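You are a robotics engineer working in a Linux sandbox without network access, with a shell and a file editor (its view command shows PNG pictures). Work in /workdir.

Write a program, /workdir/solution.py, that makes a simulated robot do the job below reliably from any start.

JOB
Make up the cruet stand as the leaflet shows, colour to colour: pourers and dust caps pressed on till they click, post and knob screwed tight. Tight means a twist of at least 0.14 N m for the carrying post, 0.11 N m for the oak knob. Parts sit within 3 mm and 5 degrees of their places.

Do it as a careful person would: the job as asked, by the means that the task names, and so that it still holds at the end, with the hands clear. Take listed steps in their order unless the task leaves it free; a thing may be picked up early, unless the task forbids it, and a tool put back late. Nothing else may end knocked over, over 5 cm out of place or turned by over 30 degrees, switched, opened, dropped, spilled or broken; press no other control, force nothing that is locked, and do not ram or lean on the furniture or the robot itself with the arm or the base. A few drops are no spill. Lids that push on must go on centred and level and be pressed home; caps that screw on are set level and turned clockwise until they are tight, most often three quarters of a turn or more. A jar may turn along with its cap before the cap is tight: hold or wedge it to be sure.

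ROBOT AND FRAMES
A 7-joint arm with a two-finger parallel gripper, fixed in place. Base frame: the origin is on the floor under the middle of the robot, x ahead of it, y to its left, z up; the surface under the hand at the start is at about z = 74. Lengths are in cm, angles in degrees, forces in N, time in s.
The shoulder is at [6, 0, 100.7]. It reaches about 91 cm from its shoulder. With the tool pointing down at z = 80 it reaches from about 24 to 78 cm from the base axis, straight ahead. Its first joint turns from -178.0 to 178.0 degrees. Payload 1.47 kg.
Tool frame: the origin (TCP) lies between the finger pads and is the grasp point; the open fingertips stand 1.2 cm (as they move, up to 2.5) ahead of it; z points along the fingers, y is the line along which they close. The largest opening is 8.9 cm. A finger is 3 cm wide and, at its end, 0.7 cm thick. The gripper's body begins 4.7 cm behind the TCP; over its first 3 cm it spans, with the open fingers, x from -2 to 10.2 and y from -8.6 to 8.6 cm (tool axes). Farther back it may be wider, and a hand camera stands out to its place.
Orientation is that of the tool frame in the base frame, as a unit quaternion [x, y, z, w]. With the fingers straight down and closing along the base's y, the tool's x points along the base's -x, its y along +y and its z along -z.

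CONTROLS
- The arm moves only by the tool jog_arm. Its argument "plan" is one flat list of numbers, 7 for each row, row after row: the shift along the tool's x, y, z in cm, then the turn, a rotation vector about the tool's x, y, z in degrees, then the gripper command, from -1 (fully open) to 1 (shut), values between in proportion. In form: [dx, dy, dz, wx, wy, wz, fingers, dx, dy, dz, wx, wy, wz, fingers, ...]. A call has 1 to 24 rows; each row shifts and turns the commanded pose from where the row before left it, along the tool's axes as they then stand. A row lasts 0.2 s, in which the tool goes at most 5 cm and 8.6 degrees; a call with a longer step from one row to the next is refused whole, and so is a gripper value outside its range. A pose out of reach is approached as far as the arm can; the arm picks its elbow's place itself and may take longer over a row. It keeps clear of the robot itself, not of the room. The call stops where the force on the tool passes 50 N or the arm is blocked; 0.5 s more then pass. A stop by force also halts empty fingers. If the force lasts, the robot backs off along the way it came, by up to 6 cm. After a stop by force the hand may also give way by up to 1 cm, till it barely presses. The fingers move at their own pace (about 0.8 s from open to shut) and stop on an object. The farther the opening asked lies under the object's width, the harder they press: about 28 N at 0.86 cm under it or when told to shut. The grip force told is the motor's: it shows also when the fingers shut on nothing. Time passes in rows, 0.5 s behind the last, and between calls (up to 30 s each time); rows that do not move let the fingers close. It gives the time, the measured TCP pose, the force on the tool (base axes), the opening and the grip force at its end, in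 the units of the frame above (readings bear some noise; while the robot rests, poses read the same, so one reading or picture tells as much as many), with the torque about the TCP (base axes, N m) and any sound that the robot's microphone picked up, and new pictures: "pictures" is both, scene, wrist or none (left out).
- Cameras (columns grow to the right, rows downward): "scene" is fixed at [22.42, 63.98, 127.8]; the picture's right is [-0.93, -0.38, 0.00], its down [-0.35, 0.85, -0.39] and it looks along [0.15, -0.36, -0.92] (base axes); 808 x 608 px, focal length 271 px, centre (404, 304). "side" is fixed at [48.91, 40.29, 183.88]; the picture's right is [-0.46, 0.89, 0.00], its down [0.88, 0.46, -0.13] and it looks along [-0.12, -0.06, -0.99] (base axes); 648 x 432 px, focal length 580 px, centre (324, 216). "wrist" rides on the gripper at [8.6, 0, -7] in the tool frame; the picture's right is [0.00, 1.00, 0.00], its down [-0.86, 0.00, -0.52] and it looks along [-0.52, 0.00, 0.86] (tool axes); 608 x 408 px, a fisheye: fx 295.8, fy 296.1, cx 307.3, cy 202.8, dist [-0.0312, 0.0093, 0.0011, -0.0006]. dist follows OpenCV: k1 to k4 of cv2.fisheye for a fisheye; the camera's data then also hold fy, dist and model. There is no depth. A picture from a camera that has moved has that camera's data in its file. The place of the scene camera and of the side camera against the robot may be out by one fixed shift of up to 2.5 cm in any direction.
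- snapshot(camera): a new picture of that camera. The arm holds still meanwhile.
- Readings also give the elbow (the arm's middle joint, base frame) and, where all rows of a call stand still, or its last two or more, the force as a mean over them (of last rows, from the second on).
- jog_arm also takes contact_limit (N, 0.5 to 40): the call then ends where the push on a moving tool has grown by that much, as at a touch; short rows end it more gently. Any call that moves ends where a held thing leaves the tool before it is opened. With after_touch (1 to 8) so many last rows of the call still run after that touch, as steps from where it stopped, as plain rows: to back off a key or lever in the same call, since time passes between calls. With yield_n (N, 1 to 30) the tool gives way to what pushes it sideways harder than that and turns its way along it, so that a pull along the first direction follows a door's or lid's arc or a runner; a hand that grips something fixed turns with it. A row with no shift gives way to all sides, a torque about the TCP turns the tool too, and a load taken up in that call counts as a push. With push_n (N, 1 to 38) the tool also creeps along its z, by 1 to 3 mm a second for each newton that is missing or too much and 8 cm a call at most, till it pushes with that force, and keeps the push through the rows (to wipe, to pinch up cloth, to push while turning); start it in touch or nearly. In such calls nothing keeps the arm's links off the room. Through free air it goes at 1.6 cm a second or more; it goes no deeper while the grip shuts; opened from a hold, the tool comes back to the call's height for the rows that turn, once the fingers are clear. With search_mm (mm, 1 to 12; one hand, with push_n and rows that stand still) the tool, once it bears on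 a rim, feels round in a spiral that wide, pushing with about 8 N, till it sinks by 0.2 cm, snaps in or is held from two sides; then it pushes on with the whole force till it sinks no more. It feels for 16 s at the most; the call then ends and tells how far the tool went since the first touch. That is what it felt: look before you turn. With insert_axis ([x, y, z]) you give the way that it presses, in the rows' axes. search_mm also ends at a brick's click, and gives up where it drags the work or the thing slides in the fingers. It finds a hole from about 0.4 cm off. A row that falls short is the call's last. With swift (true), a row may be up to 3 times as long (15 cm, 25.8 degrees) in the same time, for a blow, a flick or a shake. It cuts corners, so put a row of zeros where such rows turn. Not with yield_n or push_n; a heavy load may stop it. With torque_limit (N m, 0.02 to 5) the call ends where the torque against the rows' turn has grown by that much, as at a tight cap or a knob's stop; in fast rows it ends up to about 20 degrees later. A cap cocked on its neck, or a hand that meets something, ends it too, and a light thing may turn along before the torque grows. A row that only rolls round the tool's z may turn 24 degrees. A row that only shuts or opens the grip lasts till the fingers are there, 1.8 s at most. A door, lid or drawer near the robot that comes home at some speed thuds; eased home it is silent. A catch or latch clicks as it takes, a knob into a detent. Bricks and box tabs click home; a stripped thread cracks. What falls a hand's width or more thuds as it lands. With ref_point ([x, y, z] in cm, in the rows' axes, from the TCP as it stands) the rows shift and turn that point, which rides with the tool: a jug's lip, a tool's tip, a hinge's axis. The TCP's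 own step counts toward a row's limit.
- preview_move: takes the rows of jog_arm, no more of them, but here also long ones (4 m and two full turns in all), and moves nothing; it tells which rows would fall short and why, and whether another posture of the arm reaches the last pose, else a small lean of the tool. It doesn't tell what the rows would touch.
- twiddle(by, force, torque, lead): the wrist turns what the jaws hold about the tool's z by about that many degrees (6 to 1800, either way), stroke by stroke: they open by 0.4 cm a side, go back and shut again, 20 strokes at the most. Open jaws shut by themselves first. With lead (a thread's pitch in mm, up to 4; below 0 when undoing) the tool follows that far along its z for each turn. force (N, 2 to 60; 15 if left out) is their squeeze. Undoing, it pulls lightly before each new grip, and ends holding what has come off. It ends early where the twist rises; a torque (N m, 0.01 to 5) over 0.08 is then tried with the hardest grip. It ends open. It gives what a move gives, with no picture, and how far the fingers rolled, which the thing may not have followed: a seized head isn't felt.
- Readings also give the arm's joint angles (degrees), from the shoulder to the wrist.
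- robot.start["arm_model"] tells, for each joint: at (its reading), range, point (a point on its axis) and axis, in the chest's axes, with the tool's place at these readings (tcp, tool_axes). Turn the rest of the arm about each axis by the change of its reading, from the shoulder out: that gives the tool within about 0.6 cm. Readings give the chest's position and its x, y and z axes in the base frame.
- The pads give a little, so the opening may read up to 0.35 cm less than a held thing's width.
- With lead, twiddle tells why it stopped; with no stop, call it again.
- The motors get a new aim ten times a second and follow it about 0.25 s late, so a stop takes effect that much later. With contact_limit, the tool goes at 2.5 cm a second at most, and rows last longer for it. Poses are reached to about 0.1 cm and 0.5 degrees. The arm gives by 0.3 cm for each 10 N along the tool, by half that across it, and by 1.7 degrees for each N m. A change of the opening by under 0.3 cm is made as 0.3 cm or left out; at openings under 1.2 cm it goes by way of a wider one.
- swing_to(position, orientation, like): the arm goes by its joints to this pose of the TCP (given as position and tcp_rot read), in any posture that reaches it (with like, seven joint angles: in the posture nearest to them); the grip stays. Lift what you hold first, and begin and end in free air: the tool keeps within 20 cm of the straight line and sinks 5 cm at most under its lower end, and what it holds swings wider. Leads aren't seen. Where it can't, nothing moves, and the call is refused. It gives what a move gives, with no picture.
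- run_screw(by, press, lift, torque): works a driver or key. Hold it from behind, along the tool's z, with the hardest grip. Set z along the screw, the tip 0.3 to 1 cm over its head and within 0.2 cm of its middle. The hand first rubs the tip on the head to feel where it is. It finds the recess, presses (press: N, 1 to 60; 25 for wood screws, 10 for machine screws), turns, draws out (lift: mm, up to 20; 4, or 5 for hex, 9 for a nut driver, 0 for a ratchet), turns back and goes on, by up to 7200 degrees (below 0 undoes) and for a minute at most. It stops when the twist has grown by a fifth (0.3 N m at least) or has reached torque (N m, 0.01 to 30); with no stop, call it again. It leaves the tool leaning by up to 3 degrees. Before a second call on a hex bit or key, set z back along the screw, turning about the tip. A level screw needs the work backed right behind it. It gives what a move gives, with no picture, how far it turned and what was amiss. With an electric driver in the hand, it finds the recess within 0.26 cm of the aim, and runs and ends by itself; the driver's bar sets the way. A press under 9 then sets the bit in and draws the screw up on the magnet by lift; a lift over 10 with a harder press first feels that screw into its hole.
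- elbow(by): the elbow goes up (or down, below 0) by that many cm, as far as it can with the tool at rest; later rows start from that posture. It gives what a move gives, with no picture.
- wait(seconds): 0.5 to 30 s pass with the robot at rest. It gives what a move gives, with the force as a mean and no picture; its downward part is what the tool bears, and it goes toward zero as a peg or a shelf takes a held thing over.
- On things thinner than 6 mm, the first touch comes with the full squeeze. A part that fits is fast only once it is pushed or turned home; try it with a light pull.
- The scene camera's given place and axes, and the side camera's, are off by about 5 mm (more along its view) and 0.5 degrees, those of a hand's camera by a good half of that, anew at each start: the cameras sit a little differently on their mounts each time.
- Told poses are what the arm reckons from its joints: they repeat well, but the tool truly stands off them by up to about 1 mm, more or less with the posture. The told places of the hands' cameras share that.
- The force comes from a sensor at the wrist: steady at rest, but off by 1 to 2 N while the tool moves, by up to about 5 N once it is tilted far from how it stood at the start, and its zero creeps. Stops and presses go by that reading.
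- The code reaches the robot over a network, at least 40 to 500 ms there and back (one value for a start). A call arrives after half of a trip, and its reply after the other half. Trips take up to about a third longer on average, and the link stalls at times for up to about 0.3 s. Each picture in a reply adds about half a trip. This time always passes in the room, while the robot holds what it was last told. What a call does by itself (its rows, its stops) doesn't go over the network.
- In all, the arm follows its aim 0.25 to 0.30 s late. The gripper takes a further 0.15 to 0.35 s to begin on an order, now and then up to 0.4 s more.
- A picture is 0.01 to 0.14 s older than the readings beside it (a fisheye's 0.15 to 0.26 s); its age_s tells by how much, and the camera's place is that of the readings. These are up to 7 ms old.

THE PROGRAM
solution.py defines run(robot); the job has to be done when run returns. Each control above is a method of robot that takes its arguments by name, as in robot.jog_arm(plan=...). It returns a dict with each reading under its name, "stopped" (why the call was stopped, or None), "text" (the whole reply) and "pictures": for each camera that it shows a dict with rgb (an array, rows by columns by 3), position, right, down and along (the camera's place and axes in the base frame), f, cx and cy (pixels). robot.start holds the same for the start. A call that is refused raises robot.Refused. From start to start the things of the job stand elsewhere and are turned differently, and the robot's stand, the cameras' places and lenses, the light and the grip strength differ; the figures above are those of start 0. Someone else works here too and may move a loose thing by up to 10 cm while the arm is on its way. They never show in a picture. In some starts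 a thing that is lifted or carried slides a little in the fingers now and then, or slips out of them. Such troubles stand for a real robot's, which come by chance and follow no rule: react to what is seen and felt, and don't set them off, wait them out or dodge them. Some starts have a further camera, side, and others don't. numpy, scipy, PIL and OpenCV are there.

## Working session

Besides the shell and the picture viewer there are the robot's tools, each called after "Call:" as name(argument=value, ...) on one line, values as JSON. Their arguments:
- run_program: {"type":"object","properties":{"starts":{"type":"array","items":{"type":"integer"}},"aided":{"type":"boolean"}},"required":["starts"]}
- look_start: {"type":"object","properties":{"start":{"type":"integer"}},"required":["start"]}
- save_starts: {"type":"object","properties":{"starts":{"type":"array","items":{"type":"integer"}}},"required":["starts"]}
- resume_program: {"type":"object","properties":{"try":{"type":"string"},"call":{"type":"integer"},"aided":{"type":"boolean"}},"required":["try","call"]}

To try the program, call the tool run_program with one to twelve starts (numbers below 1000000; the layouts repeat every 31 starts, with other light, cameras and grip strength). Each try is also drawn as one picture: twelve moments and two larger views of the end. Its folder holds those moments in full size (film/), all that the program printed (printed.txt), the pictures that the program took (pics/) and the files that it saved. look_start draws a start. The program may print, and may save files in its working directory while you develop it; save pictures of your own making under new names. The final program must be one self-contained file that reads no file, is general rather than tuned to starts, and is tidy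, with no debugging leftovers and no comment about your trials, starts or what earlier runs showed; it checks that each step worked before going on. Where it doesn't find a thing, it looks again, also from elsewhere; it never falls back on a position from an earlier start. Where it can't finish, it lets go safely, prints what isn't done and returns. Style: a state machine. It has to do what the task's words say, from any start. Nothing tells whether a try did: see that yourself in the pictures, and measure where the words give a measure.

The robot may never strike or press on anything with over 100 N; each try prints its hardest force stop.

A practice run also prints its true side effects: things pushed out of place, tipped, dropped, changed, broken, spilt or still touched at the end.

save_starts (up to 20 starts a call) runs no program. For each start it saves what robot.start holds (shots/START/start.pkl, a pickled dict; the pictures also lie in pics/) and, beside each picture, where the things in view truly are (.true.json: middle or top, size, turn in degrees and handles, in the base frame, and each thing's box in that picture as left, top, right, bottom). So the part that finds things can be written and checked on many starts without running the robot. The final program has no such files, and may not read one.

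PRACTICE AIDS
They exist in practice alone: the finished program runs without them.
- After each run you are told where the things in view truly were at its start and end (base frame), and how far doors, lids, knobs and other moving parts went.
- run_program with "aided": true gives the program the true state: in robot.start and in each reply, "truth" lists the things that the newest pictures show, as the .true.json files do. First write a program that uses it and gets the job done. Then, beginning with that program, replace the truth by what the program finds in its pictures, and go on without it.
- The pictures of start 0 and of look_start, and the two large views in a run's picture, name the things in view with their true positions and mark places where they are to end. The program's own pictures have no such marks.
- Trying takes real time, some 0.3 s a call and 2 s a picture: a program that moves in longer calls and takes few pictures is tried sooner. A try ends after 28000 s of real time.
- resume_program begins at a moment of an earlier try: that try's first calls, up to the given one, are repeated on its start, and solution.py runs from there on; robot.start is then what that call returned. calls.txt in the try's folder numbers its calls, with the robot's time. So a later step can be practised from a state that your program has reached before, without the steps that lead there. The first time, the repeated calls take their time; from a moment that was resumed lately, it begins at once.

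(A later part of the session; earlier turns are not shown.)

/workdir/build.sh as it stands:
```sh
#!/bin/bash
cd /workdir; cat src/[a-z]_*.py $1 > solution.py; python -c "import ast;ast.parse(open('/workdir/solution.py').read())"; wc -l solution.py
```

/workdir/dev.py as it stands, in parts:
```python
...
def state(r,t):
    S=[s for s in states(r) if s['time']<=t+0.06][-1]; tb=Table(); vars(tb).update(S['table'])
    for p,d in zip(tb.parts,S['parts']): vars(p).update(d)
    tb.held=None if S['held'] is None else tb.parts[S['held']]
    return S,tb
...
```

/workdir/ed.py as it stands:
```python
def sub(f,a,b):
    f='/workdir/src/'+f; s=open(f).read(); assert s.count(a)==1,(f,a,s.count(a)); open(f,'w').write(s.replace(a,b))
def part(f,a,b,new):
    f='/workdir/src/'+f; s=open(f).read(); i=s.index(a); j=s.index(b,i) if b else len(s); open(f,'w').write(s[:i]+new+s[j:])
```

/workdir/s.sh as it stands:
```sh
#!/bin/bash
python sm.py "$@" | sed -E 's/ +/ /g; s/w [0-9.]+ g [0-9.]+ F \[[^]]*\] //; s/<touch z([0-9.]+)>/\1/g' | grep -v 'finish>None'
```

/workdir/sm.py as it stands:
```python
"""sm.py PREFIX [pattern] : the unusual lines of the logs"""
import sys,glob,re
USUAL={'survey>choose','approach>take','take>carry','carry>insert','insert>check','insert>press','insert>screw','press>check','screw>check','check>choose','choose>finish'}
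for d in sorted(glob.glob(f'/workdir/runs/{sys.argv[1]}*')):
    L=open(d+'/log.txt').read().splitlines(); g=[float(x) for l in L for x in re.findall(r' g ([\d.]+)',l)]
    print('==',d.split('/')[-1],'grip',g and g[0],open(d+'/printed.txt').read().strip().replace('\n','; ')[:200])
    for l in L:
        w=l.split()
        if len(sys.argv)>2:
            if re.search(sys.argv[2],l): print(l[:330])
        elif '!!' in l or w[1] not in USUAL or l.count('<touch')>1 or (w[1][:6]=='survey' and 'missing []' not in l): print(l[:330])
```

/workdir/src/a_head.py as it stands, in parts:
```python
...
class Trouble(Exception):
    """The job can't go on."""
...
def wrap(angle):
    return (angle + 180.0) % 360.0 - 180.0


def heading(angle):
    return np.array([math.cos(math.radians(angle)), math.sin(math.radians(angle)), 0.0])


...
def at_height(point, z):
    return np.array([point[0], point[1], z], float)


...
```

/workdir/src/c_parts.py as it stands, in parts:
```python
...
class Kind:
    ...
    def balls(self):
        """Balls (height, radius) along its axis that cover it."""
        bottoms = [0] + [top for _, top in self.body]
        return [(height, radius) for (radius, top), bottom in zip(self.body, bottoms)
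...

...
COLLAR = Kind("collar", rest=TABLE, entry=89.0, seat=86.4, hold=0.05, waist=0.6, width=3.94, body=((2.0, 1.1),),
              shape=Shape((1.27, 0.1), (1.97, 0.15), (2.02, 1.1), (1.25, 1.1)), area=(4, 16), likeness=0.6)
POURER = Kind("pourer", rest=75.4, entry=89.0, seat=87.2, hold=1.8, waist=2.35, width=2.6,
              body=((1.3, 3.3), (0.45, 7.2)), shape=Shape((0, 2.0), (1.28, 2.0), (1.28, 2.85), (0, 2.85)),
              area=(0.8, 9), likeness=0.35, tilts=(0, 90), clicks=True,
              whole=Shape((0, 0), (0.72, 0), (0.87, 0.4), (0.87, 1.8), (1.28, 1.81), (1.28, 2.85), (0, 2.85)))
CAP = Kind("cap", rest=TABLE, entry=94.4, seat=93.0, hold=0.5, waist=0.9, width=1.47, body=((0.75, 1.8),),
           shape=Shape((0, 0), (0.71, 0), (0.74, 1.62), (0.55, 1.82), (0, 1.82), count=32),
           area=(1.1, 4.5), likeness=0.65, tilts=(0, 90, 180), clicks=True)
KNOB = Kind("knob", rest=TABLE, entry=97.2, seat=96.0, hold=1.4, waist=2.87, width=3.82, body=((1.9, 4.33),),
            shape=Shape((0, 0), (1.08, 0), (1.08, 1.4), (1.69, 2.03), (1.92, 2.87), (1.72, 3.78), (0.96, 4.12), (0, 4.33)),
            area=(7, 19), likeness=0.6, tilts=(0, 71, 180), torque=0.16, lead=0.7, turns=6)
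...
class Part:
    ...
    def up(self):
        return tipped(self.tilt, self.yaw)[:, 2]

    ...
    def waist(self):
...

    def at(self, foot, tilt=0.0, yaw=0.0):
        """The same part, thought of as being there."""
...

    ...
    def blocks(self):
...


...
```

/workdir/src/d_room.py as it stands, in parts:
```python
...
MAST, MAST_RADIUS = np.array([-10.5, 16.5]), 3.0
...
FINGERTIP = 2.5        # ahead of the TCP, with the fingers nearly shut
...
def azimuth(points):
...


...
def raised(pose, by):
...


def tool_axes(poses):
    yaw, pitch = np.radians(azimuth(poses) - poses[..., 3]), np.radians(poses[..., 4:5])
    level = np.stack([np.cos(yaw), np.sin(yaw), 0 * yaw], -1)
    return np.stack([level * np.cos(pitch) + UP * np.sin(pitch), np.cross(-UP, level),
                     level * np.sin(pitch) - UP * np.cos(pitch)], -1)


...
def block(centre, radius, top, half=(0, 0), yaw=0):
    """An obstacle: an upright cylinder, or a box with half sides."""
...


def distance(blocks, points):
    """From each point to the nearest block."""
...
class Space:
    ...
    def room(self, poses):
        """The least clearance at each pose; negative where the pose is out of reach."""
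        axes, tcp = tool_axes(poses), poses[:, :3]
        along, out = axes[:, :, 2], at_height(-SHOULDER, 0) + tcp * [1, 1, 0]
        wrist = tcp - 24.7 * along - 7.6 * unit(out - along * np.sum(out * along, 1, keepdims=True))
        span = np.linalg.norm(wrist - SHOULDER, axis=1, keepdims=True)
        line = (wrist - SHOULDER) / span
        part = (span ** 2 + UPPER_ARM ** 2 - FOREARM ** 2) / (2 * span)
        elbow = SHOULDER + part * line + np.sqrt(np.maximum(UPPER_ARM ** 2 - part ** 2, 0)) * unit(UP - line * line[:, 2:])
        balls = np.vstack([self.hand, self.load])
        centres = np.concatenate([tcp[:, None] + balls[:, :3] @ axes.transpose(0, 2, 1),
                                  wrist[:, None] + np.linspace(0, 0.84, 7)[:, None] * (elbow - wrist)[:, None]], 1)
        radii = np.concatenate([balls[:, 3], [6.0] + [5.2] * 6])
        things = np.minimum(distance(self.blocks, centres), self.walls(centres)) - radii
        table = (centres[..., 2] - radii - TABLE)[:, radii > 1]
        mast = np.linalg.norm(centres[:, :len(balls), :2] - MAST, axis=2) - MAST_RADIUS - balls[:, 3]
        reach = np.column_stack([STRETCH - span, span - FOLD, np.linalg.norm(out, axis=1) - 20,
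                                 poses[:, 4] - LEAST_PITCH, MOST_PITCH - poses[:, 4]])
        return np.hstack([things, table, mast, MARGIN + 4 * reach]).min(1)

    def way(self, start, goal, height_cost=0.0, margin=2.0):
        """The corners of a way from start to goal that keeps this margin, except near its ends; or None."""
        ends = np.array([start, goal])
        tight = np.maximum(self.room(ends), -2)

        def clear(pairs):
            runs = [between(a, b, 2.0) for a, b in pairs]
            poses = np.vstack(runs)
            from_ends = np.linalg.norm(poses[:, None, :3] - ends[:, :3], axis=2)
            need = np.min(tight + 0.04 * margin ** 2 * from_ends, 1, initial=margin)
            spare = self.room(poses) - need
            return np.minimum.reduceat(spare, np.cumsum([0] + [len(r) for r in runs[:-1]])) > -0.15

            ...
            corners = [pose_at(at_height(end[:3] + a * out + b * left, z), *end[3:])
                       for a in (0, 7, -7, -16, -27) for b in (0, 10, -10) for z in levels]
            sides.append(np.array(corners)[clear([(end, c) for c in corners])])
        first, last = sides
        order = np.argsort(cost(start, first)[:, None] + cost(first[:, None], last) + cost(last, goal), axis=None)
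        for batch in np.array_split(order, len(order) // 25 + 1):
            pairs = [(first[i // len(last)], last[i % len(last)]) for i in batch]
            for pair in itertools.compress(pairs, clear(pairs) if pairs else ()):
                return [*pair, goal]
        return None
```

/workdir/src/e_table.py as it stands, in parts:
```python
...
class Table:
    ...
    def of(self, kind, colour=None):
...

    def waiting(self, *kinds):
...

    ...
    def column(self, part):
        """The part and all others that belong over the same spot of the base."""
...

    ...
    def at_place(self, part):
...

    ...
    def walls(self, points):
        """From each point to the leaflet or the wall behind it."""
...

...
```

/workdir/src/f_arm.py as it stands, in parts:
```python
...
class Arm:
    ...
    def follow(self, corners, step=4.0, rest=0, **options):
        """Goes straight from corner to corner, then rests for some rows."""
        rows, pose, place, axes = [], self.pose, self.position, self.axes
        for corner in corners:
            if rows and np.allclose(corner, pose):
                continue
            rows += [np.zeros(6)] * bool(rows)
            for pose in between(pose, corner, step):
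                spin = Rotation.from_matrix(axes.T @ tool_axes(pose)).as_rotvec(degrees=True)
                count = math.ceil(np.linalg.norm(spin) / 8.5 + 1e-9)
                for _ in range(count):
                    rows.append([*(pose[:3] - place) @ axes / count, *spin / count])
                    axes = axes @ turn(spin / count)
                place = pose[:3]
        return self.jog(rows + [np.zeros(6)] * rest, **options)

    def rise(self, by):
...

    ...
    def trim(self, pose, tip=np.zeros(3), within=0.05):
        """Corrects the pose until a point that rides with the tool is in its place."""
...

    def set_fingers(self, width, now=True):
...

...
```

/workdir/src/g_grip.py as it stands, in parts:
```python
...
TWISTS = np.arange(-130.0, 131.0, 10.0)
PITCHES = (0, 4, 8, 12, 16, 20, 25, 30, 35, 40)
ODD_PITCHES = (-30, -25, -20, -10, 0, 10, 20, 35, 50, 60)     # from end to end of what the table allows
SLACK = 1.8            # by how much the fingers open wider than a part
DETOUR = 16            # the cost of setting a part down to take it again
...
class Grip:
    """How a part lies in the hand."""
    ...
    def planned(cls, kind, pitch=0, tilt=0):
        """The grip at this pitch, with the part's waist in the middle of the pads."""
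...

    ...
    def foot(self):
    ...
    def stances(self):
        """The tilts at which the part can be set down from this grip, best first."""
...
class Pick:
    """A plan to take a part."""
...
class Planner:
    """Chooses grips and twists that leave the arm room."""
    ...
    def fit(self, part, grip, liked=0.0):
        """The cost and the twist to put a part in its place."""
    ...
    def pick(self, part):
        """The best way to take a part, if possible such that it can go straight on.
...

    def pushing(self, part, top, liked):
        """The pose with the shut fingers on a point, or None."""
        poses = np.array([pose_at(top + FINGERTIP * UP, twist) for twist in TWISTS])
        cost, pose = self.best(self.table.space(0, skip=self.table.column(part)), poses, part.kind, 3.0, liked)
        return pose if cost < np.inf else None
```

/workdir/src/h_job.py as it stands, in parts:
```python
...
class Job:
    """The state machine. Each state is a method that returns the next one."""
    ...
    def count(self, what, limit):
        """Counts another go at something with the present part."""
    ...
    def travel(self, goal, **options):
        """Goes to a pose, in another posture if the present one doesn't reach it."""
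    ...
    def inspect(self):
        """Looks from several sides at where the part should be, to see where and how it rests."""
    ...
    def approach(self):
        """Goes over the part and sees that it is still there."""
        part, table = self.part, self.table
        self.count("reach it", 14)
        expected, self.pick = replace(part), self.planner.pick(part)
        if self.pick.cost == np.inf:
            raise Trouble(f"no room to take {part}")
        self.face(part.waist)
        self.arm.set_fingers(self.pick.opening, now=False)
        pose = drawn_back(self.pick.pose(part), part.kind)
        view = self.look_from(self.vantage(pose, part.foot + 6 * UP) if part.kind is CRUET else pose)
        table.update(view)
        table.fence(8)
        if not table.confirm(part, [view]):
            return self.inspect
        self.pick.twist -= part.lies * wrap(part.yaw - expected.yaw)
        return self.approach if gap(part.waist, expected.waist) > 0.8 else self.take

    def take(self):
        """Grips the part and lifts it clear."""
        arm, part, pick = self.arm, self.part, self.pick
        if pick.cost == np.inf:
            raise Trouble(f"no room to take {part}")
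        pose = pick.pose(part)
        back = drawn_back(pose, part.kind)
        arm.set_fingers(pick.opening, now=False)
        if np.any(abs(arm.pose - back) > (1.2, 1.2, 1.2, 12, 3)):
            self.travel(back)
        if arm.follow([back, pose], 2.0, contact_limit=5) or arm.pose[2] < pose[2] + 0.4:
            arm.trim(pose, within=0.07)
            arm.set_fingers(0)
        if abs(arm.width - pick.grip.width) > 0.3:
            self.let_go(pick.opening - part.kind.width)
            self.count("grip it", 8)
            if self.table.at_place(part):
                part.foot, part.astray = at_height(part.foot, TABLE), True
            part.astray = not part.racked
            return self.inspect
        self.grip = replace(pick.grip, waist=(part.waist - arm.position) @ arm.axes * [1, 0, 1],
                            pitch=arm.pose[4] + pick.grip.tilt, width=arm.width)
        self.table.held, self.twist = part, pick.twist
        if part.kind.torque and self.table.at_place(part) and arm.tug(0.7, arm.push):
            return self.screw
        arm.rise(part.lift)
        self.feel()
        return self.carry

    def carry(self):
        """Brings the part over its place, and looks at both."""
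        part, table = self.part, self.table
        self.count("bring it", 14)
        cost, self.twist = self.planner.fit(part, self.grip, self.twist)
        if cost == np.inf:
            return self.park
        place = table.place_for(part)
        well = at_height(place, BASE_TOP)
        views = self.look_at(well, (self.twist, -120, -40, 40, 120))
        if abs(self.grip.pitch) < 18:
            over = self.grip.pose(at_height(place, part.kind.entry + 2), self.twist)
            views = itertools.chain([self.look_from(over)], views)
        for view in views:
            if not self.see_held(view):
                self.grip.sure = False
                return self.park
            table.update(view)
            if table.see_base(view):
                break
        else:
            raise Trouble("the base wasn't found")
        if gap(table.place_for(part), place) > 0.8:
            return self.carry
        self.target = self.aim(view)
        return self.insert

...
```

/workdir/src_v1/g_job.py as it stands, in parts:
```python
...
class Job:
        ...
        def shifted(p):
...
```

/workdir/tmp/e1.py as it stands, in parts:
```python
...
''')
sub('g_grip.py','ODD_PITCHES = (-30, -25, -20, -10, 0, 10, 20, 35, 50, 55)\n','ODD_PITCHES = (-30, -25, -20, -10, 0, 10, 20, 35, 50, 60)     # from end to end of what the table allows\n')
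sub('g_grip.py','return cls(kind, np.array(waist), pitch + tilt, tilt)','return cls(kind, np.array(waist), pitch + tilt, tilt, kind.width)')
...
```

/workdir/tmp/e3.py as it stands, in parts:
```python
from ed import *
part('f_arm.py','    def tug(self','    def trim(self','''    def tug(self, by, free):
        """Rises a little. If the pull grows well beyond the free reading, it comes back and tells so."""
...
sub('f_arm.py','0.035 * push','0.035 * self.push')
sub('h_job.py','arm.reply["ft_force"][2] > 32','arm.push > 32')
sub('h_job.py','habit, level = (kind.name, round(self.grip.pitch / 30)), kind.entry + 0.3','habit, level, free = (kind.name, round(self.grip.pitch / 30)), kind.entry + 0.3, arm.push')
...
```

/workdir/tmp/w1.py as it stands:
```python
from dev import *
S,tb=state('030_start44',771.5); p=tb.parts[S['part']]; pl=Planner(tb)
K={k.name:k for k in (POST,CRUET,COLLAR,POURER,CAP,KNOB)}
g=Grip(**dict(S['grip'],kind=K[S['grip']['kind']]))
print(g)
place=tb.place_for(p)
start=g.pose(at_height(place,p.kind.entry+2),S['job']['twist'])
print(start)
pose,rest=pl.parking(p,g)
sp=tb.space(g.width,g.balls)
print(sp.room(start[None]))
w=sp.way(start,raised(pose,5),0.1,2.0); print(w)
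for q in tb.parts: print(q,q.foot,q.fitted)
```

```bash
cd /workdir; cat resume.py; ./p - <<'E'
from ed import *
sub('d_room.py','''        mast = np.linalg.norm(centres[:, :len(balls), :2] - MAST, axis=2) - MAST_RADIUS - balls[:, 3]
''','''        mast = (np.linalg.norm(centres[..., :2] - MAST, axis=2) - MAST_RADIUS - radii)[:, :len(balls) + 1]
''')
sub('d_room.py','''        ends = np.array([start, goal])
        tight = np.maximum(self.room(ends), -2)
''','''        lifts = np.array([raised(start, by) for by in range(9)])
        start = lifts[np.minimum(self.room(lifts), 0).argmax()]
        ends = np.array([start, goal])
        tight = np.maximum(self.room(ends), -2)
''')
sub('d_room.py','''                return [*pair, goal]''','''                return [start, *pair, goal]''')
sub('d_room.py','''        """The corners of a way from start to goal that keeps this margin, except near its ends; or None."""''',
'''        """The corners of a way from start to goal that keeps this margin, except near its ends; or None.

        Where there is no room at the start, it first leads straight up.
        """''')
sub('f_arm.py','''            if rows and np.allclose(corner, pose):
                continue
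''','''            if corner is not corners[-1] and np.allclose(corner, pose):
                continue
''')
E
./p tmp/w1.py | sed -n 2,5p; grep -n "collar (red)" runs/030_start50/log.txt | cut -c1-250
```

```text
"""resume.py TRY TIME [state] [extra.py] : builds solution.py that carries on from the state saved at that time"""
import sys,pickle,base64,subprocess
r,t=sys.argv[1],float(sys.argv[2])
S=[s for s in pickle.load(open(f'runs/{r}/states.pkl','rb')) if abs(s['time']-t)<0.06][0]
if len(sys.argv)>3 and sys.argv[3]!='-': S['next']=sys.argv[3]
call=[l.split()[0] for l in open(f'runs/{r}/calls.txt') if l[0].isdigit() and abs(float(l.split()[1])-t)<0.06][-1]
subprocess.run(['./build.sh',' '.join(['dbg.py']+sys.argv[4:])])
open('solution.py','a').write(f'''
def _survey(self):
    import base64
    return _load(self,_pk.loads(base64.b64decode({base64.b64encode(pickle.dumps(S))!r})))
Job.survey=_survey
''')
print('call',call,'next',S['next'])
[ 8.42470758 55.82989448 92.62347093  0.          0.30066115]
[-2.]
[array([ 8.42470758, 55.82989448, 95.62347093,  0.        ,  0.30066115]), array([ 8.42470758, 55.82989448, 98.62347093,  0.        ,  0.30066115]), array([24.99604109, 50.42087056, 84.60783683,  0.        ,  0.30066115]), array([33.53702351, 45.21975344, 81.60783683,  0.        ,  0.30066115])]
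post [ 4.15 60.77 76.8 ] True
52:t452.3 approach>take collar (red) q3 8 n1 cpu0 pitch 0 twist 0 cost 3.2 foot [44.49 -2.07 74.  ] err [ 0.11 -0.03 -0.05] tilt 0
53:t460.1 take>carry collar (red) q3 8 n4 cpu0 w 3.87 g 27.3 F [0.2, -0.1, -0.3] foot [44.47 -2.1  75.97] err [ 0.03 -0.   -0.02] tilt 0
54:t0 FORCED-SLIP collar (red) [38.3  14.44 88.35] place [44.58 25.81 86.4 ]
55:t467.6 carry collar (red) EXC !! Slipped() [38.24 15.29 92.61 20.33 -0.11] [0.2, -0.2, -0.3] 0.0 <thud !! F-0.5 z91.54>
56:t472.0 slipped>inspect collar (red) q3 20 n7 cpu0 foot [38.28 15.3  74.  ] err [ 0.12 -0.5  -0.05] tilt 0 !!
57:t489.7 inspect>take collar (red) q3 41 n4 cpu1 foot [38.28 14.74 74.  ] err [ 0.12  0.06 -0.05] tilt 0
58:t489.7 take collar (red) EXC !! Trouble('no room to take collar (red)') [ 38.47  17.3   93.63 119.75   0.08] [0.2, 0.1, -0.3] 8.84
59:t492.7 finish>None collar (red) q3 35 n1 cpu0 
```

```bash
cd /workdir; ./p - <<'E'
from ed import *
sub('f_arm.py','''            if corner is not corners[-1] and np.allclose(corner, pose):''','''            if np.allclose(corner, pose):''')
sub('g_grip.py','''    def pushing(self, part, top, liked):''','''    def dragging(self, part):
        """How to draw a boxed-in part aside with the shut fingers on its top: the hand's pose, and the shift."""
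        table, options = self.table, []
        top = at_height(part.waist, max(block[3] for block in part.blocks()))
        space, others = table.space(0, skip=[part]), table.blocks(skip=[part])
        tips = [Grip(part.kind, np.array([-1.5 * np.sign(pitch), 0, FINGERTIP]), pitch) for pitch in (0, 15, -15, 30, -30)]
        poses = np.vstack([tip.poses(top, TWISTS) for tip in tips])
        for angle, length in itertools.product(range(0, 360, 30), (3, 6, 10)):
            steps = np.outer(np.linspace(0, length, 6), heading(part.yaw + angle))
            clear = np.minimum(distance(others, part.waist + steps), table.walls(part.waist + steps))
            if clear.min() > min(clear[0], 3) - 0.2:
                rooms = np.min([space.room(shifted(poses, step)) for step in steps], 0) - abs(poses[:, 4]) / 100
                rolls = part.lies * abs(math.sin(math.radians(angle)))
                cost = min(self.pick(part.at(part.foot + steps[-1], part.tilt, part.yaw)).cost, 60)
                if rooms.max() > -0.3:
                    options.append((cost + 30 * rolls + length - clear[-1], poses[rooms.argmax()], steps[-1]))
        if not options:
            raise Trouble(f"no room to take {part}")
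        return min(options, key=lambda option: option[0])[1:]

    def pushing(self, part, top, liked):''')
sub('d_room.py','''def tool_axes(poses):''','''def shifted(poses, by):
    """The poses moved along the table, with the hand turned as before."""
    moved = poses + [*by, 0, 0]
    moved[..., 3] += azimuth(moved) - azimuth(poses)
    return moved


def tool_axes(poses):''')
sub('h_job.py','''        if self.pick.cost == np.inf:
            raise Trouble(f"no room to take {part}")
''','''        if self.pick.cost == np.inf:
            return self.drag
''')
sub('h_job.py','''        if pick.cost == np.inf:
            raise Trouble(f"no room to take {part}")
''','''        if pick.cost == np.inf:
            return self.drag
''')
sub('h_job.py','''    def carry(self):''','''    def drag(self):
        """Draws a part that is boxed in to where the fingers get round it."""
        arm, part = self.arm, self.part
        self.count("get at it", 6)
        pose, shift = self.planner.dragging(part)
        arm.set_fingers(0, now=False)
        self.travel(raised(pose, 2.0))
        arm.trim(raised(pose, 2.0))
        if not arm.follow([raised(pose, -0.6)], 0.15, contact_limit=2.5):
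            arm.follow([shifted(arm.pose, shift)], 0.5, contact_limit=15)
            print('drag', arm.reply['ft_force'], arm.reply['stopped'])
            part.foot, part.astray = part.foot + at_height(arm.position - pose[:3], 0), True
        arm.rise(2)
        return self.inspect

    def carry(self):''')
E
cat > tmp/w5.py <<'E'
from dev import *
import time
for r,t in (('030_start45',1109.2),('030_start48',1128.8),('030_start50',489.7),('024_start22',1185.1),('024_start8',1451.5),('024_start26',988.2)):
    S,tb=state(r,t); p=tb.parts[S['part']]; pl=Planner(tb); t0=time.time()
    try: pose,sh=pl.dragging(p); print(r,p,p.foot.round(1),p.tilt,round(p.yaw),pose.round(1),sh.round(1),pl.pick(p.at(p.foot+sh,p.tilt,p.yaw)).cost,round(time.time()-t0,1))
    except Trouble as e: print(r,e)
E
./p tmp/w5.py; python resume.py 030_start50 489.7 inspect
```

```text
030_start45 pourer (blue) [15.6 56.3 75.3] 90 142 [ 13.8  57.7  79.5 -20.  -30. ] [ 4.7 -3.7  0. ] 7.221698729590836 1.4
030_start48 pourer (yellow) [ 5.5 64.8 75.3] 90 76 [  5.3  67.1  79.4 -90.   15. ] [0.7 2.9 0. ] inf 2.6
030_start50 collar (red) [38.3 14.7 74. ] 0 0 [  38.3   14.7   77.6 -130.     0. ] [-10.   0.   0.] 3.171498868465309 3.5
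024_start22 cap (green) [37.9 54.5 74.7] 90 275 [ 37.9  52.8  78.3 -30.  -15. ] [ 0.5 -6.   0. ] 9.760752282847088 2.6
024_start8 cap (red) [35.5 42.7 75.8] 180 0 [  34.7   42.6   78.6 -130.    15. ] [ 5.2 -3.   0. ] 39.00541321542018 3.5
024_start26 knob [43.  31.2 75. ] 72 193 [  39.5   30.7   81.1 -130.    15. ] [-5.9 -1.3  0. ] 7.749117258528277 3.9
1735 solution.py
call 146 next inspect
```

Call:
resume_program(try="030_start50", call=146, aided=true)

```text
start 50: the program ran to its end; ended at 1123 s after 232 calls; force stops 0; side effects: none; picture: runs/031_start50/film.png
truly, at the start (base frame, cm): marble cruet base middle [49.4, 21.1, 76.1], turned -89.0 degrees; olive oil cruet middle [32.6, 31.4, 80.9], turned -106.0 degrees; cork drip collar middle [44.6, -2.1, 74.5], turned 161.0 degrees; sunflower oil cruet middle [30.8, 17.7, 80.9], turned -146.0 degrees; cork drip collar middle [34.5, 2.3, 74.5], turned 60.0 degrees; wine vinegar cruet middle [52.3, 37.7, 80.9], turned 95.0 degrees; cork drip collar middle [33.2, -20.6, 74.5], turned -86.0 degrees; rice vinegar cruet middle [64.3, 29.8, 80.9], turned -137.0 degrees; cork drip collar middle [52.7, -25.9, 74.5], turned -38.0 degrees; carrying post middle [65.2, -20.0, 84.7], turned -178.0 degrees; green pourer middle [64.6, -5.8, 79.0], turned -88.0 degrees; green dust cap middle [49.7, 5.8, 74.9], turned 144.0 degrees; yellow pourer middle [64.9, -14.8, 79.0], turned -88.0 degrees; yellow dust cap middle [61.7, -29.1, 74.9], turned 30.0 degrees; red pourer middle [64.4, -1.3, 79.0], turned -88.0 degrees; red dust cap middle [38.6, -9.5, 74.9], turned -4.0 degrees
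truly, at the end (base frame, cm): marble cruet base middle [49.4, 21.1, 76.1], turned -89.0 degrees; olive oil cruet middle [54.1, 25.8, 82.1], turned -128.0 degrees; cork drip collar middle [44.8, 25.9, 86.9], turned -152.0 degrees; sunflower oil cruet middle [54.1, 16.5, 82.1], turned 155.0 degrees; cork drip collar middle [44.8, 16.4, 86.9], turned 46.0 degrees; wine vinegar cruet middle [44.8, 25.9, 82.1], turned 50.0 degrees; cork drip collar middle [54.1, 25.9, 86.9], turned -17.0 degrees; rice vinegar cruet middle [44.8, 16.4, 82.1], turned -161.0 degrees; cork drip collar middle [54.2, 16.4, 86.9], turned -54.0 degrees; carrying post middle [49.4, 21.1, 87.0], turned -132.0 degrees; green pourer middle [54.1, 25.8, 90.8], turned 7.0 degrees; green dust cap middle [54.1, 25.8, 93.9], turned 165.0 degrees; yellow pourer middle [54.1, 16.5, 90.8], turned -85.0 degrees; yellow dust cap middle [54.1, 16.5, 93.9], turned 67.0 degrees; red pourer middle [44.8, 25.9, 90.8], turned -72.0 degrees; red dust cap middle [44.8, 25.9, 93.9], turned 18.0 degrees
drag [0.0, -0.2, 0.1] None
```

```bash
cd /workdir; head -14 runs/031_start50/log.txt | cut -c1-250; ./s.sh 031 | cut -c1-250 | head -20
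```

```text
t511.9 inspect>take collar (red) q3 40 n7 cpu1 foot [38.27 14.76 74.  ] err [ 0.13  0.04 -0.05] tilt 0
t511.9 take>drag collar (red) q3 40 n0 cpu0 
t534.8 drag>inspect collar (red) q3 -3 n5 cpu4  <touch z77.51>
t546.7 inspect>choose collar (red) q3 50 n4 cpu1 foot [38.08 14.7  74.  ] err [ 0.12 -0.   -0.05] tilt 0
t557.3 approach>take collar (red) q3 7 n3 cpu0 pitch 8 twist 50 cost 9.1 foot [38.13 14.7  74.  ] err [ 0.07 -0.   -0.05] tilt 0
t565.0 take>carry collar (red) q3 8 n4 cpu0 w 3.96 g 27.2 F [0.0, 0.3, -0.3] foot [38.19 14.82 75.94] err [ 0.11 -0.02  0.01] tilt 0
t569.0 carry>insert collar (red) q3 5 n1 cpu0 w 3.96 g 27.7 F [0.0, 0.1, -0.3] foot [44.6  25.81 90.94] err [ 0.1  -0.01  0.01] tilt 0 aim [0.08 0.05] tw 30.0 P 8 <see_held [-0.07  0.01  0.12  0.52] [0.69]>
t575.9 insert>check collar (red) q3 5 n2 cpu0 w 3.96 g 27.7 F [0.1, -0.1, 0.7] foot [44.63 25.83 86.39] err [ 0.17 -0.03  0.06] tilt 0 <touch z89.22>
t579.0 check>choose collar (red) q3 5 n2 cpu0 err [ 0.24  0.03 -0.05] tilt 0 <sits [-0.02  0.04 -0.11] [0.58]>
t583.4 approach>take pourer (blue) q3 -14 n1 cpu0 pitch 0.0 twist 50 cost 4.6 foot [ 64.66 -10.13  75.4 ] 
t590.5 take>carry pourer (blue) q3 -14 n3 cpu0 w 2.6 g 28.2 F [0.3, -0.1, 0.0] foot [ 64.68 -10.09  78.77] 
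t594.9 carry>insert pourer (blue) q3 4 n1 cpu0 w 2.6 g 28.0 F [0.0, -0.3, -0.3] foot [44.62 16.33 90.91]  aim [0.03 0.04] tw 10.0 P 0 <see_held [-0.02 -0.02  0.08  0.94] [0.24]>
t601.5 insert>press pourer (blue) q3 4 n2 cpu0 w 2.6 g 28.0 F [-0.3, 0.0, 0.5] foot [44.65 16.4  87.37]  <touch z91.66>
t607.8 press>check pourer (blue) q3 4 n5 cpu0 w 2.6 g 28.1 F [-2.4, -1.1, 15.2] foot [44.69 16.41 87.23]  <snap F15.2 z91.52>
== 031_start50 grip 27.2 drag [0.0, -0.2, 0.1] None
t511.9 inspect>take collar (red) q3 40 n7 cpu1 foot [38.27 14.76 74. ] err [ 0.13 0.04 -0.05] tilt 0
t511.9 take>drag collar (red) q3 40 n0 cpu0 
t534.8 drag>inspect collar (red) q3 -3 n5 cpu4 77.51
t546.7 inspect>choose collar (red) q3 50 n4 cpu1 foot [38.08 14.7 74. ] err [ 0.12 -0. -0.05] tilt 0
t945.8 insert>screw knob q3 14 n47 cpu0 foot [49.43 20.99 96.42] 101.1 100.94 101.13 101.21 101.02 101.21 101.08 101.21 100.46
```

```bash
cd /workdir; ./p - <<'E'
from ed import *
sub('h_job.py','''            arm.follow([shifted(arm.pose, shift)], 0.5, contact_limit=15)
''','''            arm.follow([arm.pose], rest=4, push_n=4)
            print('drag', arm.reply['ft_force'], arm.reply['stopped'], arm.position)
            arm.follow([shifted(arm.pose, shift)], 0.5, push_n=4)
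''')
sub('h_job.py','''            print('drag', arm.reply['ft_force'], arm.reply['stopped'])
''','''            print('drag', arm.reply['ft_force'], arm.reply['stopped'], arm.position)
''')
E
cat > tmp/stop.py <<'E'

_ch=Job.carry
def _c2(self): raise Trouble('enough')
_c2.__name__='carry'; Job.carry=_c2
E
python resume.py 030_start50 489.7 inspect tmp/stop.py
```

```text
1741 solution.py
call 146 next inspect
```

Call:
resume_program(try="030_start50", call=146, aided=true)

```text
start 50: the program ran to its end; ended at 581 s after 29 calls; force stops 0; side effects: none; picture: runs/032_start50/film.png
truly, at the start (base frame, cm): marble cruet base middle [49.4, 21.1, 76.1], turned -89.0 degrees; olive oil cruet middle [32.6, 31.4, 80.9], turned -106.0 degrees; cork drip collar middle [44.6, -2.1, 74.5], turned 161.0 degrees; sunflower oil cruet middle [30.8, 17.7, 80.9], turned -146.0 degrees; cork drip collar middle [34.5, 2.3, 74.5], turned 60.0 degrees; wine vinegar cruet middle [52.3, 37.7, 80.9], turned 95.0 degrees; cork drip collar middle [33.2, -20.6, 74.5], turned -86.0 degrees; rice vinegar cruet middle [64.3, 29.8, 80.9], turned -137.0 degrees; cork drip collar middle [52.7, -25.9, 74.5], turned -38.0 degrees; carrying post middle [65.2, -20.0, 84.7], turned -178.0 degrees; green pourer middle [64.6, -5.8, 79.0], turned -88.0 degrees; green dust cap middle [49.7, 5.8, 74.9], turned 144.0 degrees; yellow pourer middle [64.9, -14.8, 79.0], turned -88.0 degrees; yellow dust cap middle [61.7, -29.1, 74.9], turned 30.0 degrees; red pourer middle [64.4, -1.3, 79.0], turned -88.0 degrees; red dust cap middle [38.6, -9.5, 74.9], turned -4.0 degrees
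truly, at the end (base frame, cm): marble cruet base middle [49.4, 21.1, 76.1], turned -89.0 degrees; olive oil cruet middle [54.1, 25.8, 82.1], turned -128.0 degrees; cork drip collar middle [47.8, -24.6, 74.5], turned 108.0 degrees; sunflower oil cruet middle [54.1, 16.5, 82.1], turned 155.0 degrees; cork drip collar middle [44.8, 16.4, 86.9], turned 46.0 degrees; wine vinegar cruet middle [44.7, 25.9, 82.1], turned 50.0 degrees; cork drip collar middle [54.0, 25.8, 86.9], turned -17.0 degrees; rice vinegar cruet middle [44.8, 16.4, 82.1], turned -161.0 degrees; cork drip collar middle [54.1, 16.5, 86.9], turned -54.0 degrees; carrying post middle [49.4, 21.1, 87.0], turned -129.0 degrees; green pourer middle [64.6, -5.8, 79.0], turned -88.0 degrees; green dust cap middle [49.7, 5.8, 74.9], turned 144.0 degrees; yellow pourer middle [64.9, -14.8, 79.0], turned -88.0 degrees; yellow dust cap middle [61.7, -29.1, 74.9], turned 30.0 degrees; red pourer middle [64.4, -1.3, 79.0], turned -88.0 degrees; red dust cap middle [38.6, -9.5, 74.9], turned -4.0 degrees
drag [-0.7, -0.2, 4.1] None [38.44 14.77 77.51]
drag [1.0, -0.2, 3.3] None [28.34 14.78 77.49]
Stopping: enough
Not done: collar (red)
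Not done: pourer (blue)
Not done: pourer (red)
Not done: pourer (yellow)
Not done: pourer (green)
Not done: cap (blue)
Not done: cap (red)
Not done: cap (yellow)
Not done: cap (green)
Not done: knob
```

```bash
cd /workdir; head -14 runs/032_start50/log.txt | cut -c1-250
```

```text
t512.2 inspect>take collar (red) q3 40 n7 cpu1 foot [38.28 14.76 74.  ] err [ 0.12  0.04 -0.05] tilt 0
t512.2 take>drag collar (red) q3 40 n0 cpu0 
t537.7 drag>inspect collar (red) q3 -3 n8 cpu3  <touch z77.52>
t549.6 inspect>choose collar (red) q3 50 n4 cpu1 foot [30.65 15.12 74.  ] err [ 0.15 -0.02 -0.05] tilt 0
t558.9 approach>take collar (red) q3 2 n3 cpu0 pitch 0 twist -10 cost 3.3 foot [30.62 15.13 74.  ] err [ 0.18 -0.03 -0.05] tilt 0
t565.6 take>carry collar (red) q3 3 n3 cpu0 w 3.93 g 27.9 F [0.0, 0.1, -0.3] foot [30.63 15.09 76.  ] err [ 0.07  0.11 -0.05] tilt 0
t580.5 finish>None collar (red) q3 -19 n5 cpu0 
```

```bash
cd /workdir; ./p - <<'E'
from ed import *
part('g_grip.py','    @staticmethod\n    def grips','    def parking','''    def pick(self, part):
        """The best way to take a part, if possible such that it can go straight on.

        Where there is too little room, the fingers open less and may brush against small loose parts.
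        """
        table, kind = self.table, part.kind
        skip = table.column(part) if table.at_place(part) else [part]
        small = [p for p in table.waiting(COLLAR, POURER, CAP, KNOB) if not p.racked]
        for slack, ignored, bonus in ((SLACK, [], 0.0), (0.8, small, 0.5)):
            space = table.space(kind.width + slack, skip=skip + ignored, sunk=0.8 * part.raised)
            pitches, picks = ODD_PITCHES if part.tilt else PITCHES + ODD_PITCHES[:4] * (bonus > 0), []
            for pitch, tilt in itertools.product(pitches, {part.tilt, -part.tilt}):
                grip = Grip.planned(kind, pitch, tilt)
                twists = [wrap(azimuth(part.waist) - part.yaw + 180 * (tilt < 0))] if part.lies else TWISTS
                onward, liked = self.fit(part, grip)
                cost, pose = self.best(space, grip.poses(part.waist, twists, tilt), kind, part.lift, liked, bonus)
                cost += min(onward, DETOUR + abs(grip.stances[0]) / 5) + abs(pitch) / 8
                picks.append(Pick(cost, grip, pose[3], kind.width + slack))
            best = min(picks, key=lambda pick: pick.cost)
            if best.cost < np.inf:
                break
        return best

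''')
part('g_grip.py','    def dragging','    def pushing','''    def dragging(self, part):
        """How to draw a boxed-in part aside with the shut fingers on its top: the hand's pose, and the shift."""
        table, options = self.table, []
        top = at_height(part.waist, max(block[3] for block in part.blocks()))
        space, others = table.space(0, skip=[part]), table.blocks(skip=[part])
        poses = np.vstack([Grip(part.kind, np.array([-1.5 * np.sign(pitch), 0, FINGERTIP]), pitch).poses(top, TWISTS)
                           for pitch in (0, 15, -15, 30, -30)])
        angles = (0, 20, -20, 180, 160, 200) if part.lies else range(0, 360, 30)
        for angle, length in itertools.product(angles, (3, 6, 10)):
            steps = np.outer(np.linspace(0, length, 6), heading(part.yaw + angle))
            clear = np.minimum(distance(others, part.waist + steps), table.walls(part.waist + steps))
            rooms = np.min([space.room(shifted(poses, step)) for step in steps], 0)
            if clear.min() > min(clear[0], 3) - 0.2 and rooms.max() > 0:
                cost = min(self.pick(part.at(part.foot + 0.8 * steps[-1], part.tilt, part.yaw)).cost, 60)
                pose = poses[np.argmax(np.minimum(rooms, 1) - abs(poses[:, 4]) / 100 * (rooms > 0) - abs(poses[:, 3]) / 1000)]
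                options.append((cost + length / 2 - min(clear[-1], 4), pose, steps[-1]))
        if not options:
            raise Trouble(f"no room to take {part}")
        return min(options, key=lambda option: option[0])[1:]

''')
part('h_job.py','    def drag(self):','    def carry','''    def drag(self):
        """Draws a part that is boxed in to where the fingers get round it."""
        arm, part = self.arm, self.part
        self.count("get at it", 5)
        pose, shift = self.planner.dragging(part)
        arm.set_fingers(0, now=False)
        self.travel(raised(pose, 2.0))
        arm.trim(raised(pose, 2.0))
        if not arm.follow([raised(pose, -0.6)], 0.15, contact_limit=2.5):
            arm.follow([], rest=4, push_n=4)
            arm.follow([shifted(arm.pose, shift)], 0.5, push_n=4)
            part.foot, part.astray = part.foot + shift, True
        arm.rise(2)
        return self.inspect

''')
E
grep -n "width" src/g_grip.py | head -20; ./p tmp/w5.py;  python resume.py 030_start45 1109.2 inspect tmp/stop.py
```

```text
20:    width: float = 0
26:        depth = min(kind.width / 2 - 0.15, 1.2) if tilt % 180 else kind.waist - kind.hold
30:        return cls(kind, np.array(waist), pitch + tilt, tilt, kind.width)
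116:        space = self.table.space(kind.width + SLACK, skip=self.table.column(part))
130:            space = table.space(kind.width + slack, skip=skip + ignored, sunk=0.8 * part.raised)
138:                picks.append(Pick(cost, grip, pose[3], kind.width + slack))
147:        space = self.table.space(kind.width + SLACK)
030_start45 pourer (blue) [15.6 56.3 75.3] 90 142 [ 13.5  57.   79.4  10.  -15. ] [ 7.9 -6.1  0. ] 9.23674057569834 0.9
030_start48 pourer (yellow) [ 5.5 64.8 75.3] 90 76 [ 6.1 67.1 79.1 70.   0. ] [1.7 2.5 0. ] inf 0.7
030_start50 collar (red) [38.3 14.7 74. ] 0 0 [38.3 14.7 77.6 50.   0. ] [-2.6 -1.5  0. ] 3.211395210839842 3.5
024_start22 cap (green) [37.9 54.5 74.7] 90 275 [ 37.9  52.8  78.3 -30.  -15. ] [-0.8 -2.9  0. ] 16.4454267454557 0.9
024_start8 cap (red) [35.5 42.7 75.8] 180 0 [35.5 42.7 78.3  0.   0. ] [-1.5 -2.6  0. ] 39.514175910837366 4.1
024_start26 knob [43.  31.2 75. ] 72 193 [40.3 30.6 80.8  0.   0. ] [ 3.  -0.4  0. ] 7.587440873276544 1.6
1725 solution.py
call 490 next inspect
```

Call:
resume_program(try="030_start45", call=490, aided=true)

```text
start 45: the program ran to its end; ended at 1311 s after 63 calls; force stops 0; side effects: none; picture: runs/033_start45/film.png
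truly, at the start (base frame, cm): marble cruet base middle [2.4, 50.8, 76.1], turned -2.0 degrees; olive oil cruet middle [-33.7, 45.0, 80.9], turned -62.0 degrees; cork drip collar middle [2.9, 69.5, 74.5], turned 175.0 degrees; sunflower oil cruet middle [-13.8, 43.1, 80.9], turned 62.0 degrees; cork drip collar middle [24.2, 43.9, 74.5], turned 133.0 degrees; wine vinegar cruet middle [-22.5, 37.1, 80.9], turned -54.0 degrees; cork drip collar middle [44.4, 48.8, 74.5], turned -60.0 degrees; rice vinegar cruet middle [-40.2, 54.7, 80.9], turned -134.0 degrees; cork drip collar middle [25.2, 69.3, 74.5], turned 90.0 degrees; carrying post middle [35.4, 62.4, 84.7], turned -91.0 degrees; green pourer middle [21.1, 62.7, 79.0], turned -1.0 degrees; green dust cap middle [48.2, 63.5, 74.9], turned -129.0 degrees; yellow pourer middle [30.1, 62.5, 79.0], turned -1.0 degrees; yellow dust cap middle [36.2, 39.9, 74.9], turned -66.0 degrees; red pourer middle [16.6, 62.8, 79.0], turned -1.0 degrees; red dust cap middle [-1.1, 64.4, 74.9], turned 17.0 degrees
truly, at the end (base frame, cm): marble cruet base middle [2.4, 50.8, 76.1], turned -3.0 degrees; olive oil cruet middle [-2.0, 55.7, 82.1], turned -95.0 degrees; cork drip collar middle [6.9, 46.0, 86.9], turned 133.0 degrees; sunflower oil cruet middle [7.4, 55.3, 82.1], turned 16.0 degrees; cork drip collar middle [-2.5, 46.2, 86.9], turned -131.0 degrees; wine vinegar cruet middle [-2.5, 46.3, 82.1], turned -101.0 degrees; cork drip collar middle [-2.0, 55.7, 86.9], turned -13.0 degrees; rice vinegar cruet middle [6.9, 45.9, 82.1], turned -176.0 degrees; cork drip collar middle [7.4, 55.2, 86.9], turned 45.0 degrees; carrying post middle [2.4, 50.8, 87.0], turned -61.0 degrees; green pourer middle [-2.0, 55.7,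 90.8], turned 67.0 degrees; green dust cap middle [48.2, 63.5, 74.9], turned -129.0 degrees; yellow pourer middle [7.4, 55.3, 90.8], turned 38.0 degrees; yellow dust cap middle [36.2, 39.9, 74.9], turned -66.0 degrees; red pourer middle [-2.5, 46.3, 90.8], turned -1.0 degrees; red dust cap middle [-1.1, 64.4, 74.9], turned 17.0 degrees
Stopping: enough
Not done: pourer (blue)
Not done: cap (blue)
Not done: cap (red)
Not done: cap (yellow)
Not done: cap (green)
Not done: knob
```

```bash
cd /workdir; head -14 runs/033_start45/log.txt | cut -c1-250;  python resume.py 024_start22 1185.1 inspect tmp/stop.py
```

```text
t1129.2 inspect>take pourer (blue) q3 12 n6 cpu1 foot [15.68 56.4  75.3 ] T90 Y145 
t1129.2 take>drag pourer (blue) q3 12 n0 cpu0 
t1149.3 drag>inspect pourer (blue) q3 22 n6 cpu1  <touch z79.31>
t1165.1 inspect>choose pourer (blue) q3 11 n4 cpu1 foot [15.73 56.46 75.3 ] T90 Y145 
t1165.1 approach>drag pourer (blue) q3 11 n0 cpu0 pitch -30 twist -63 cost inf foot [15.73 56.46 75.3 ] T90 Y145 
t1187.3 drag>inspect pourer (blue) q3 29 n8 cpu1  <touch z79.3>
t1203.0 inspect>choose pourer (blue) q3 16 n4 cpu1 foot [15.68 56.46 75.3 ] T90 Y145 
t1203.0 approach>drag pourer (blue) q3 16 n0 cpu0 pitch -30 twist -63 cost inf foot [15.68 56.46 75.3 ] T90 Y145 
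t1225.5 drag>inspect pourer (blue) q3 34 n8 cpu1  <touch z79.26>
t1241.3 inspect>choose pourer (blue) q3 20 n4 cpu1 foot [15.72 56.53 75.3 ] T90 Y146 
t1241.3 approach>drag pourer (blue) q3 20 n0 cpu0 pitch -30 twist -64 cost inf foot [15.72 56.53 75.3 ] T90 Y146 
t1263.4 drag>inspect pourer (blue) q3 38 n8 cpu1  <touch z79.29>
t1283.4 inspect>choose pourer (blue) q3 -18 n6 cpu2 foot [16.34 55.98 74.  ] 
t1288.6 approach>take pourer (blue) q3 0 n1 cpu0 pitch 0 twist 20 cost 3.8 foot [16.21 55.91 74.  ] 
1725 solution.py
call 429 next inspect
```

Call:
resume_program(try="024_start22", call=429, aided=true)

```text
start 22: the program ran to its end; ended at 1228 s after 14 calls; force stops 0; side effects: none; picture: runs/034_start22/film.png
truly, at the start (base frame, cm): marble cruet base middle [7.8, 51.2, 76.1], turned -3.0 degrees; olive oil cruet middle [5.2, 34.0, 80.9], turned 150.0 degrees; cork drip collar middle [18.6, 31.5, 74.5], turned 12.0 degrees; sunflower oil cruet middle [-20.2, 45.5, 80.9], turned 115.0 degrees; cork drip collar middle [51.2, 55.3, 74.5], turned 136.0 degrees; wine vinegar cruet middle [-6.8, 31.3, 80.9], turned 83.0 degrees; cork drip collar middle [54.5, 43.6, 74.5], turned -179.0 degrees; rice vinegar cruet middle [-18.8, 57.1, 80.9], turned -140.0 degrees; cork drip collar middle [26.8, 34.6, 74.5], turned -6.0 degrees; carrying post middle [42.3, 57.5, 84.7], turned -90.0 degrees; green pourer middle [28.0, 57.5, 79.0], turned 0.0 degrees; green dust cap middle [27.7, 72.8, 74.9], turned 168.0 degrees; yellow pourer middle [37.0, 57.5, 79.0], turned 0.0 degrees; yellow dust cap middle [-9.2, 48.0, 74.9], turned -132.0 degrees; red pourer middle [23.5, 57.5, 79.0], turned 0.0 degrees; red dust cap middle [26.6, 65.2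, 74.9], turned -7.0 degrees
truly, at the end (base frame, cm): marble cruet base middle [7.8, 51.2, 76.1], turned -3.0 degrees; olive oil cruet middle [3.4, 56.2, 82.1], turned 151.0 degrees; cork drip collar middle [12.2, 46.3, 86.9], turned 26.0 degrees; sunflower oil cruet middle [12.7, 55.6, 82.1], turned 69.0 degrees; cork drip collar middle [12.6, 55.6, 86.9], turned 169.0 degrees; wine vinegar cruet middle [2.9, 46.8, 82.1], turned 57.0 degrees; cork drip collar middle [3.5, 56.2, 86.9], turned -128.0 degrees; rice vinegar cruet middle [12.3, 46.3, 82.1], turned -171.0 degrees; cork drip collar middle [2.9, 46.7, 86.9], turned 9.0 degrees; carrying post middle [7.8, 51.2, 87.0], turned -68.0 degrees; green pourer middle [3.4, 56.2, 90.8], turned 141.0 degrees; green dust cap middle [34.8, 45.1, 74.9], turned 46.0 degrees; yellow pourer middle [12.7, 55.6, 90.8], turned 41.0 degrees; yellow dust cap middle [12.7, 55.6, 93.9], turned 131.0 degrees; red pourer middle [2.9, 46.8, 90.8], turned -3.0 degrees; red dust cap middle [2.9, 46.8, 93.9], turned 14.0 degrees
Stopping: enough
Not done: cap (green)
Not done: knob
```

```bash
cd /workdir; head -14 runs/034_start22/log.txt | cut -c1-250;  python resume.py 024_start26 988.2 inspect tmp/stop.py
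```

```text
t1203.6 inspect>choose cap (green) q3 -14 n6 cpu1 foot [36.14 45.44 74.  ] err [-0.04  0.06  0.  ] tilt 0
t1208.9 approach>take cap (green) q3 7 n1 cpu0 pitch 0 twist 0 cost 2.4 foot [36.1  45.44 74.  ] err [0.   0.06 0.  ] tilt 0
t1215.0 take>carry cap (green) q3 5 n3 cpu0 w 1.48 g 26.9 F [0.3, 0.3, 0.1] foot [36.02 45.46 76.  ] err [0.08 0.04 0.  ] tilt 0
t1227.6 finish>None cap (green) q3 7 n5 cpu0  <touch z76.99>
1725 solution.py
call 356 next inspect
```

```bash
cd /workdir; cat > tmp/expd.py <<'E'

def _exp(self):
    arm,t=self.arm,self.table
    def drag(part,pitch,twist_rel,ang,push,length=3.0):
        self.part=part
        top=at_height(part.waist,max(b[3] for b in part.blocks()))
        tw=wrap(azimuth(top)-ang+twist_rel)
        if abs(tw)>100: tw=wrap(tw+180)
        pose=Grip(part.kind,np.array([-1.5*np.sign(pitch),0,FINGERTIP]),pitch).poses(top,[tw])[0]
        arm.set_fingers(0,now=False); self.travel(raised(pose,2.0)); arm.trim(raised(pose,2.0))
        ok=not arm.follow([raised(pose,-0.6)],0.15,contact_limit=2.5); z=arm.position[2]-pose[2]
        arm.follow([],rest=4,push_n=push); F=[arm.reply['ft_force']]
        for k in range(2):
            arm.follow([shifted(arm.pose,length/2*heading(ang))],0.3,push_n=push); F.append((arm.reply['ft_force'],round(arm.position[2]-pose[2],2)))
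        arm.rise(2); before=part.waist.copy(); part.astray=True
        self.inspect()
        print(part,'pitch',pitch,'rel',twist_rel,'push',push,'touch',ok,round(z,2),F,'moved',(part.waist-before).round(2),'of',(length*heading(ang)).round(1),'tilt',part.tilt)
    p=self.part; self.inspect()
    drag(p,0,0,p.yaw+180,4)
    drag(p,0,0,p.yaw+180,1.5)
    c=t.of(CAP,'yellow')
    drag(c,0,0,90,4); drag(c,0,90,180,2); drag(c,15,0,0,3); drag(c,-15,90,0,3)
    raise Trouble('enough')
_exp.__name__='press'; Job.press=_exp
E
python resume.py 030_start45 1109.2 press tmp/expd.py
```

```text
1745 solution.py
call 490 next press
```

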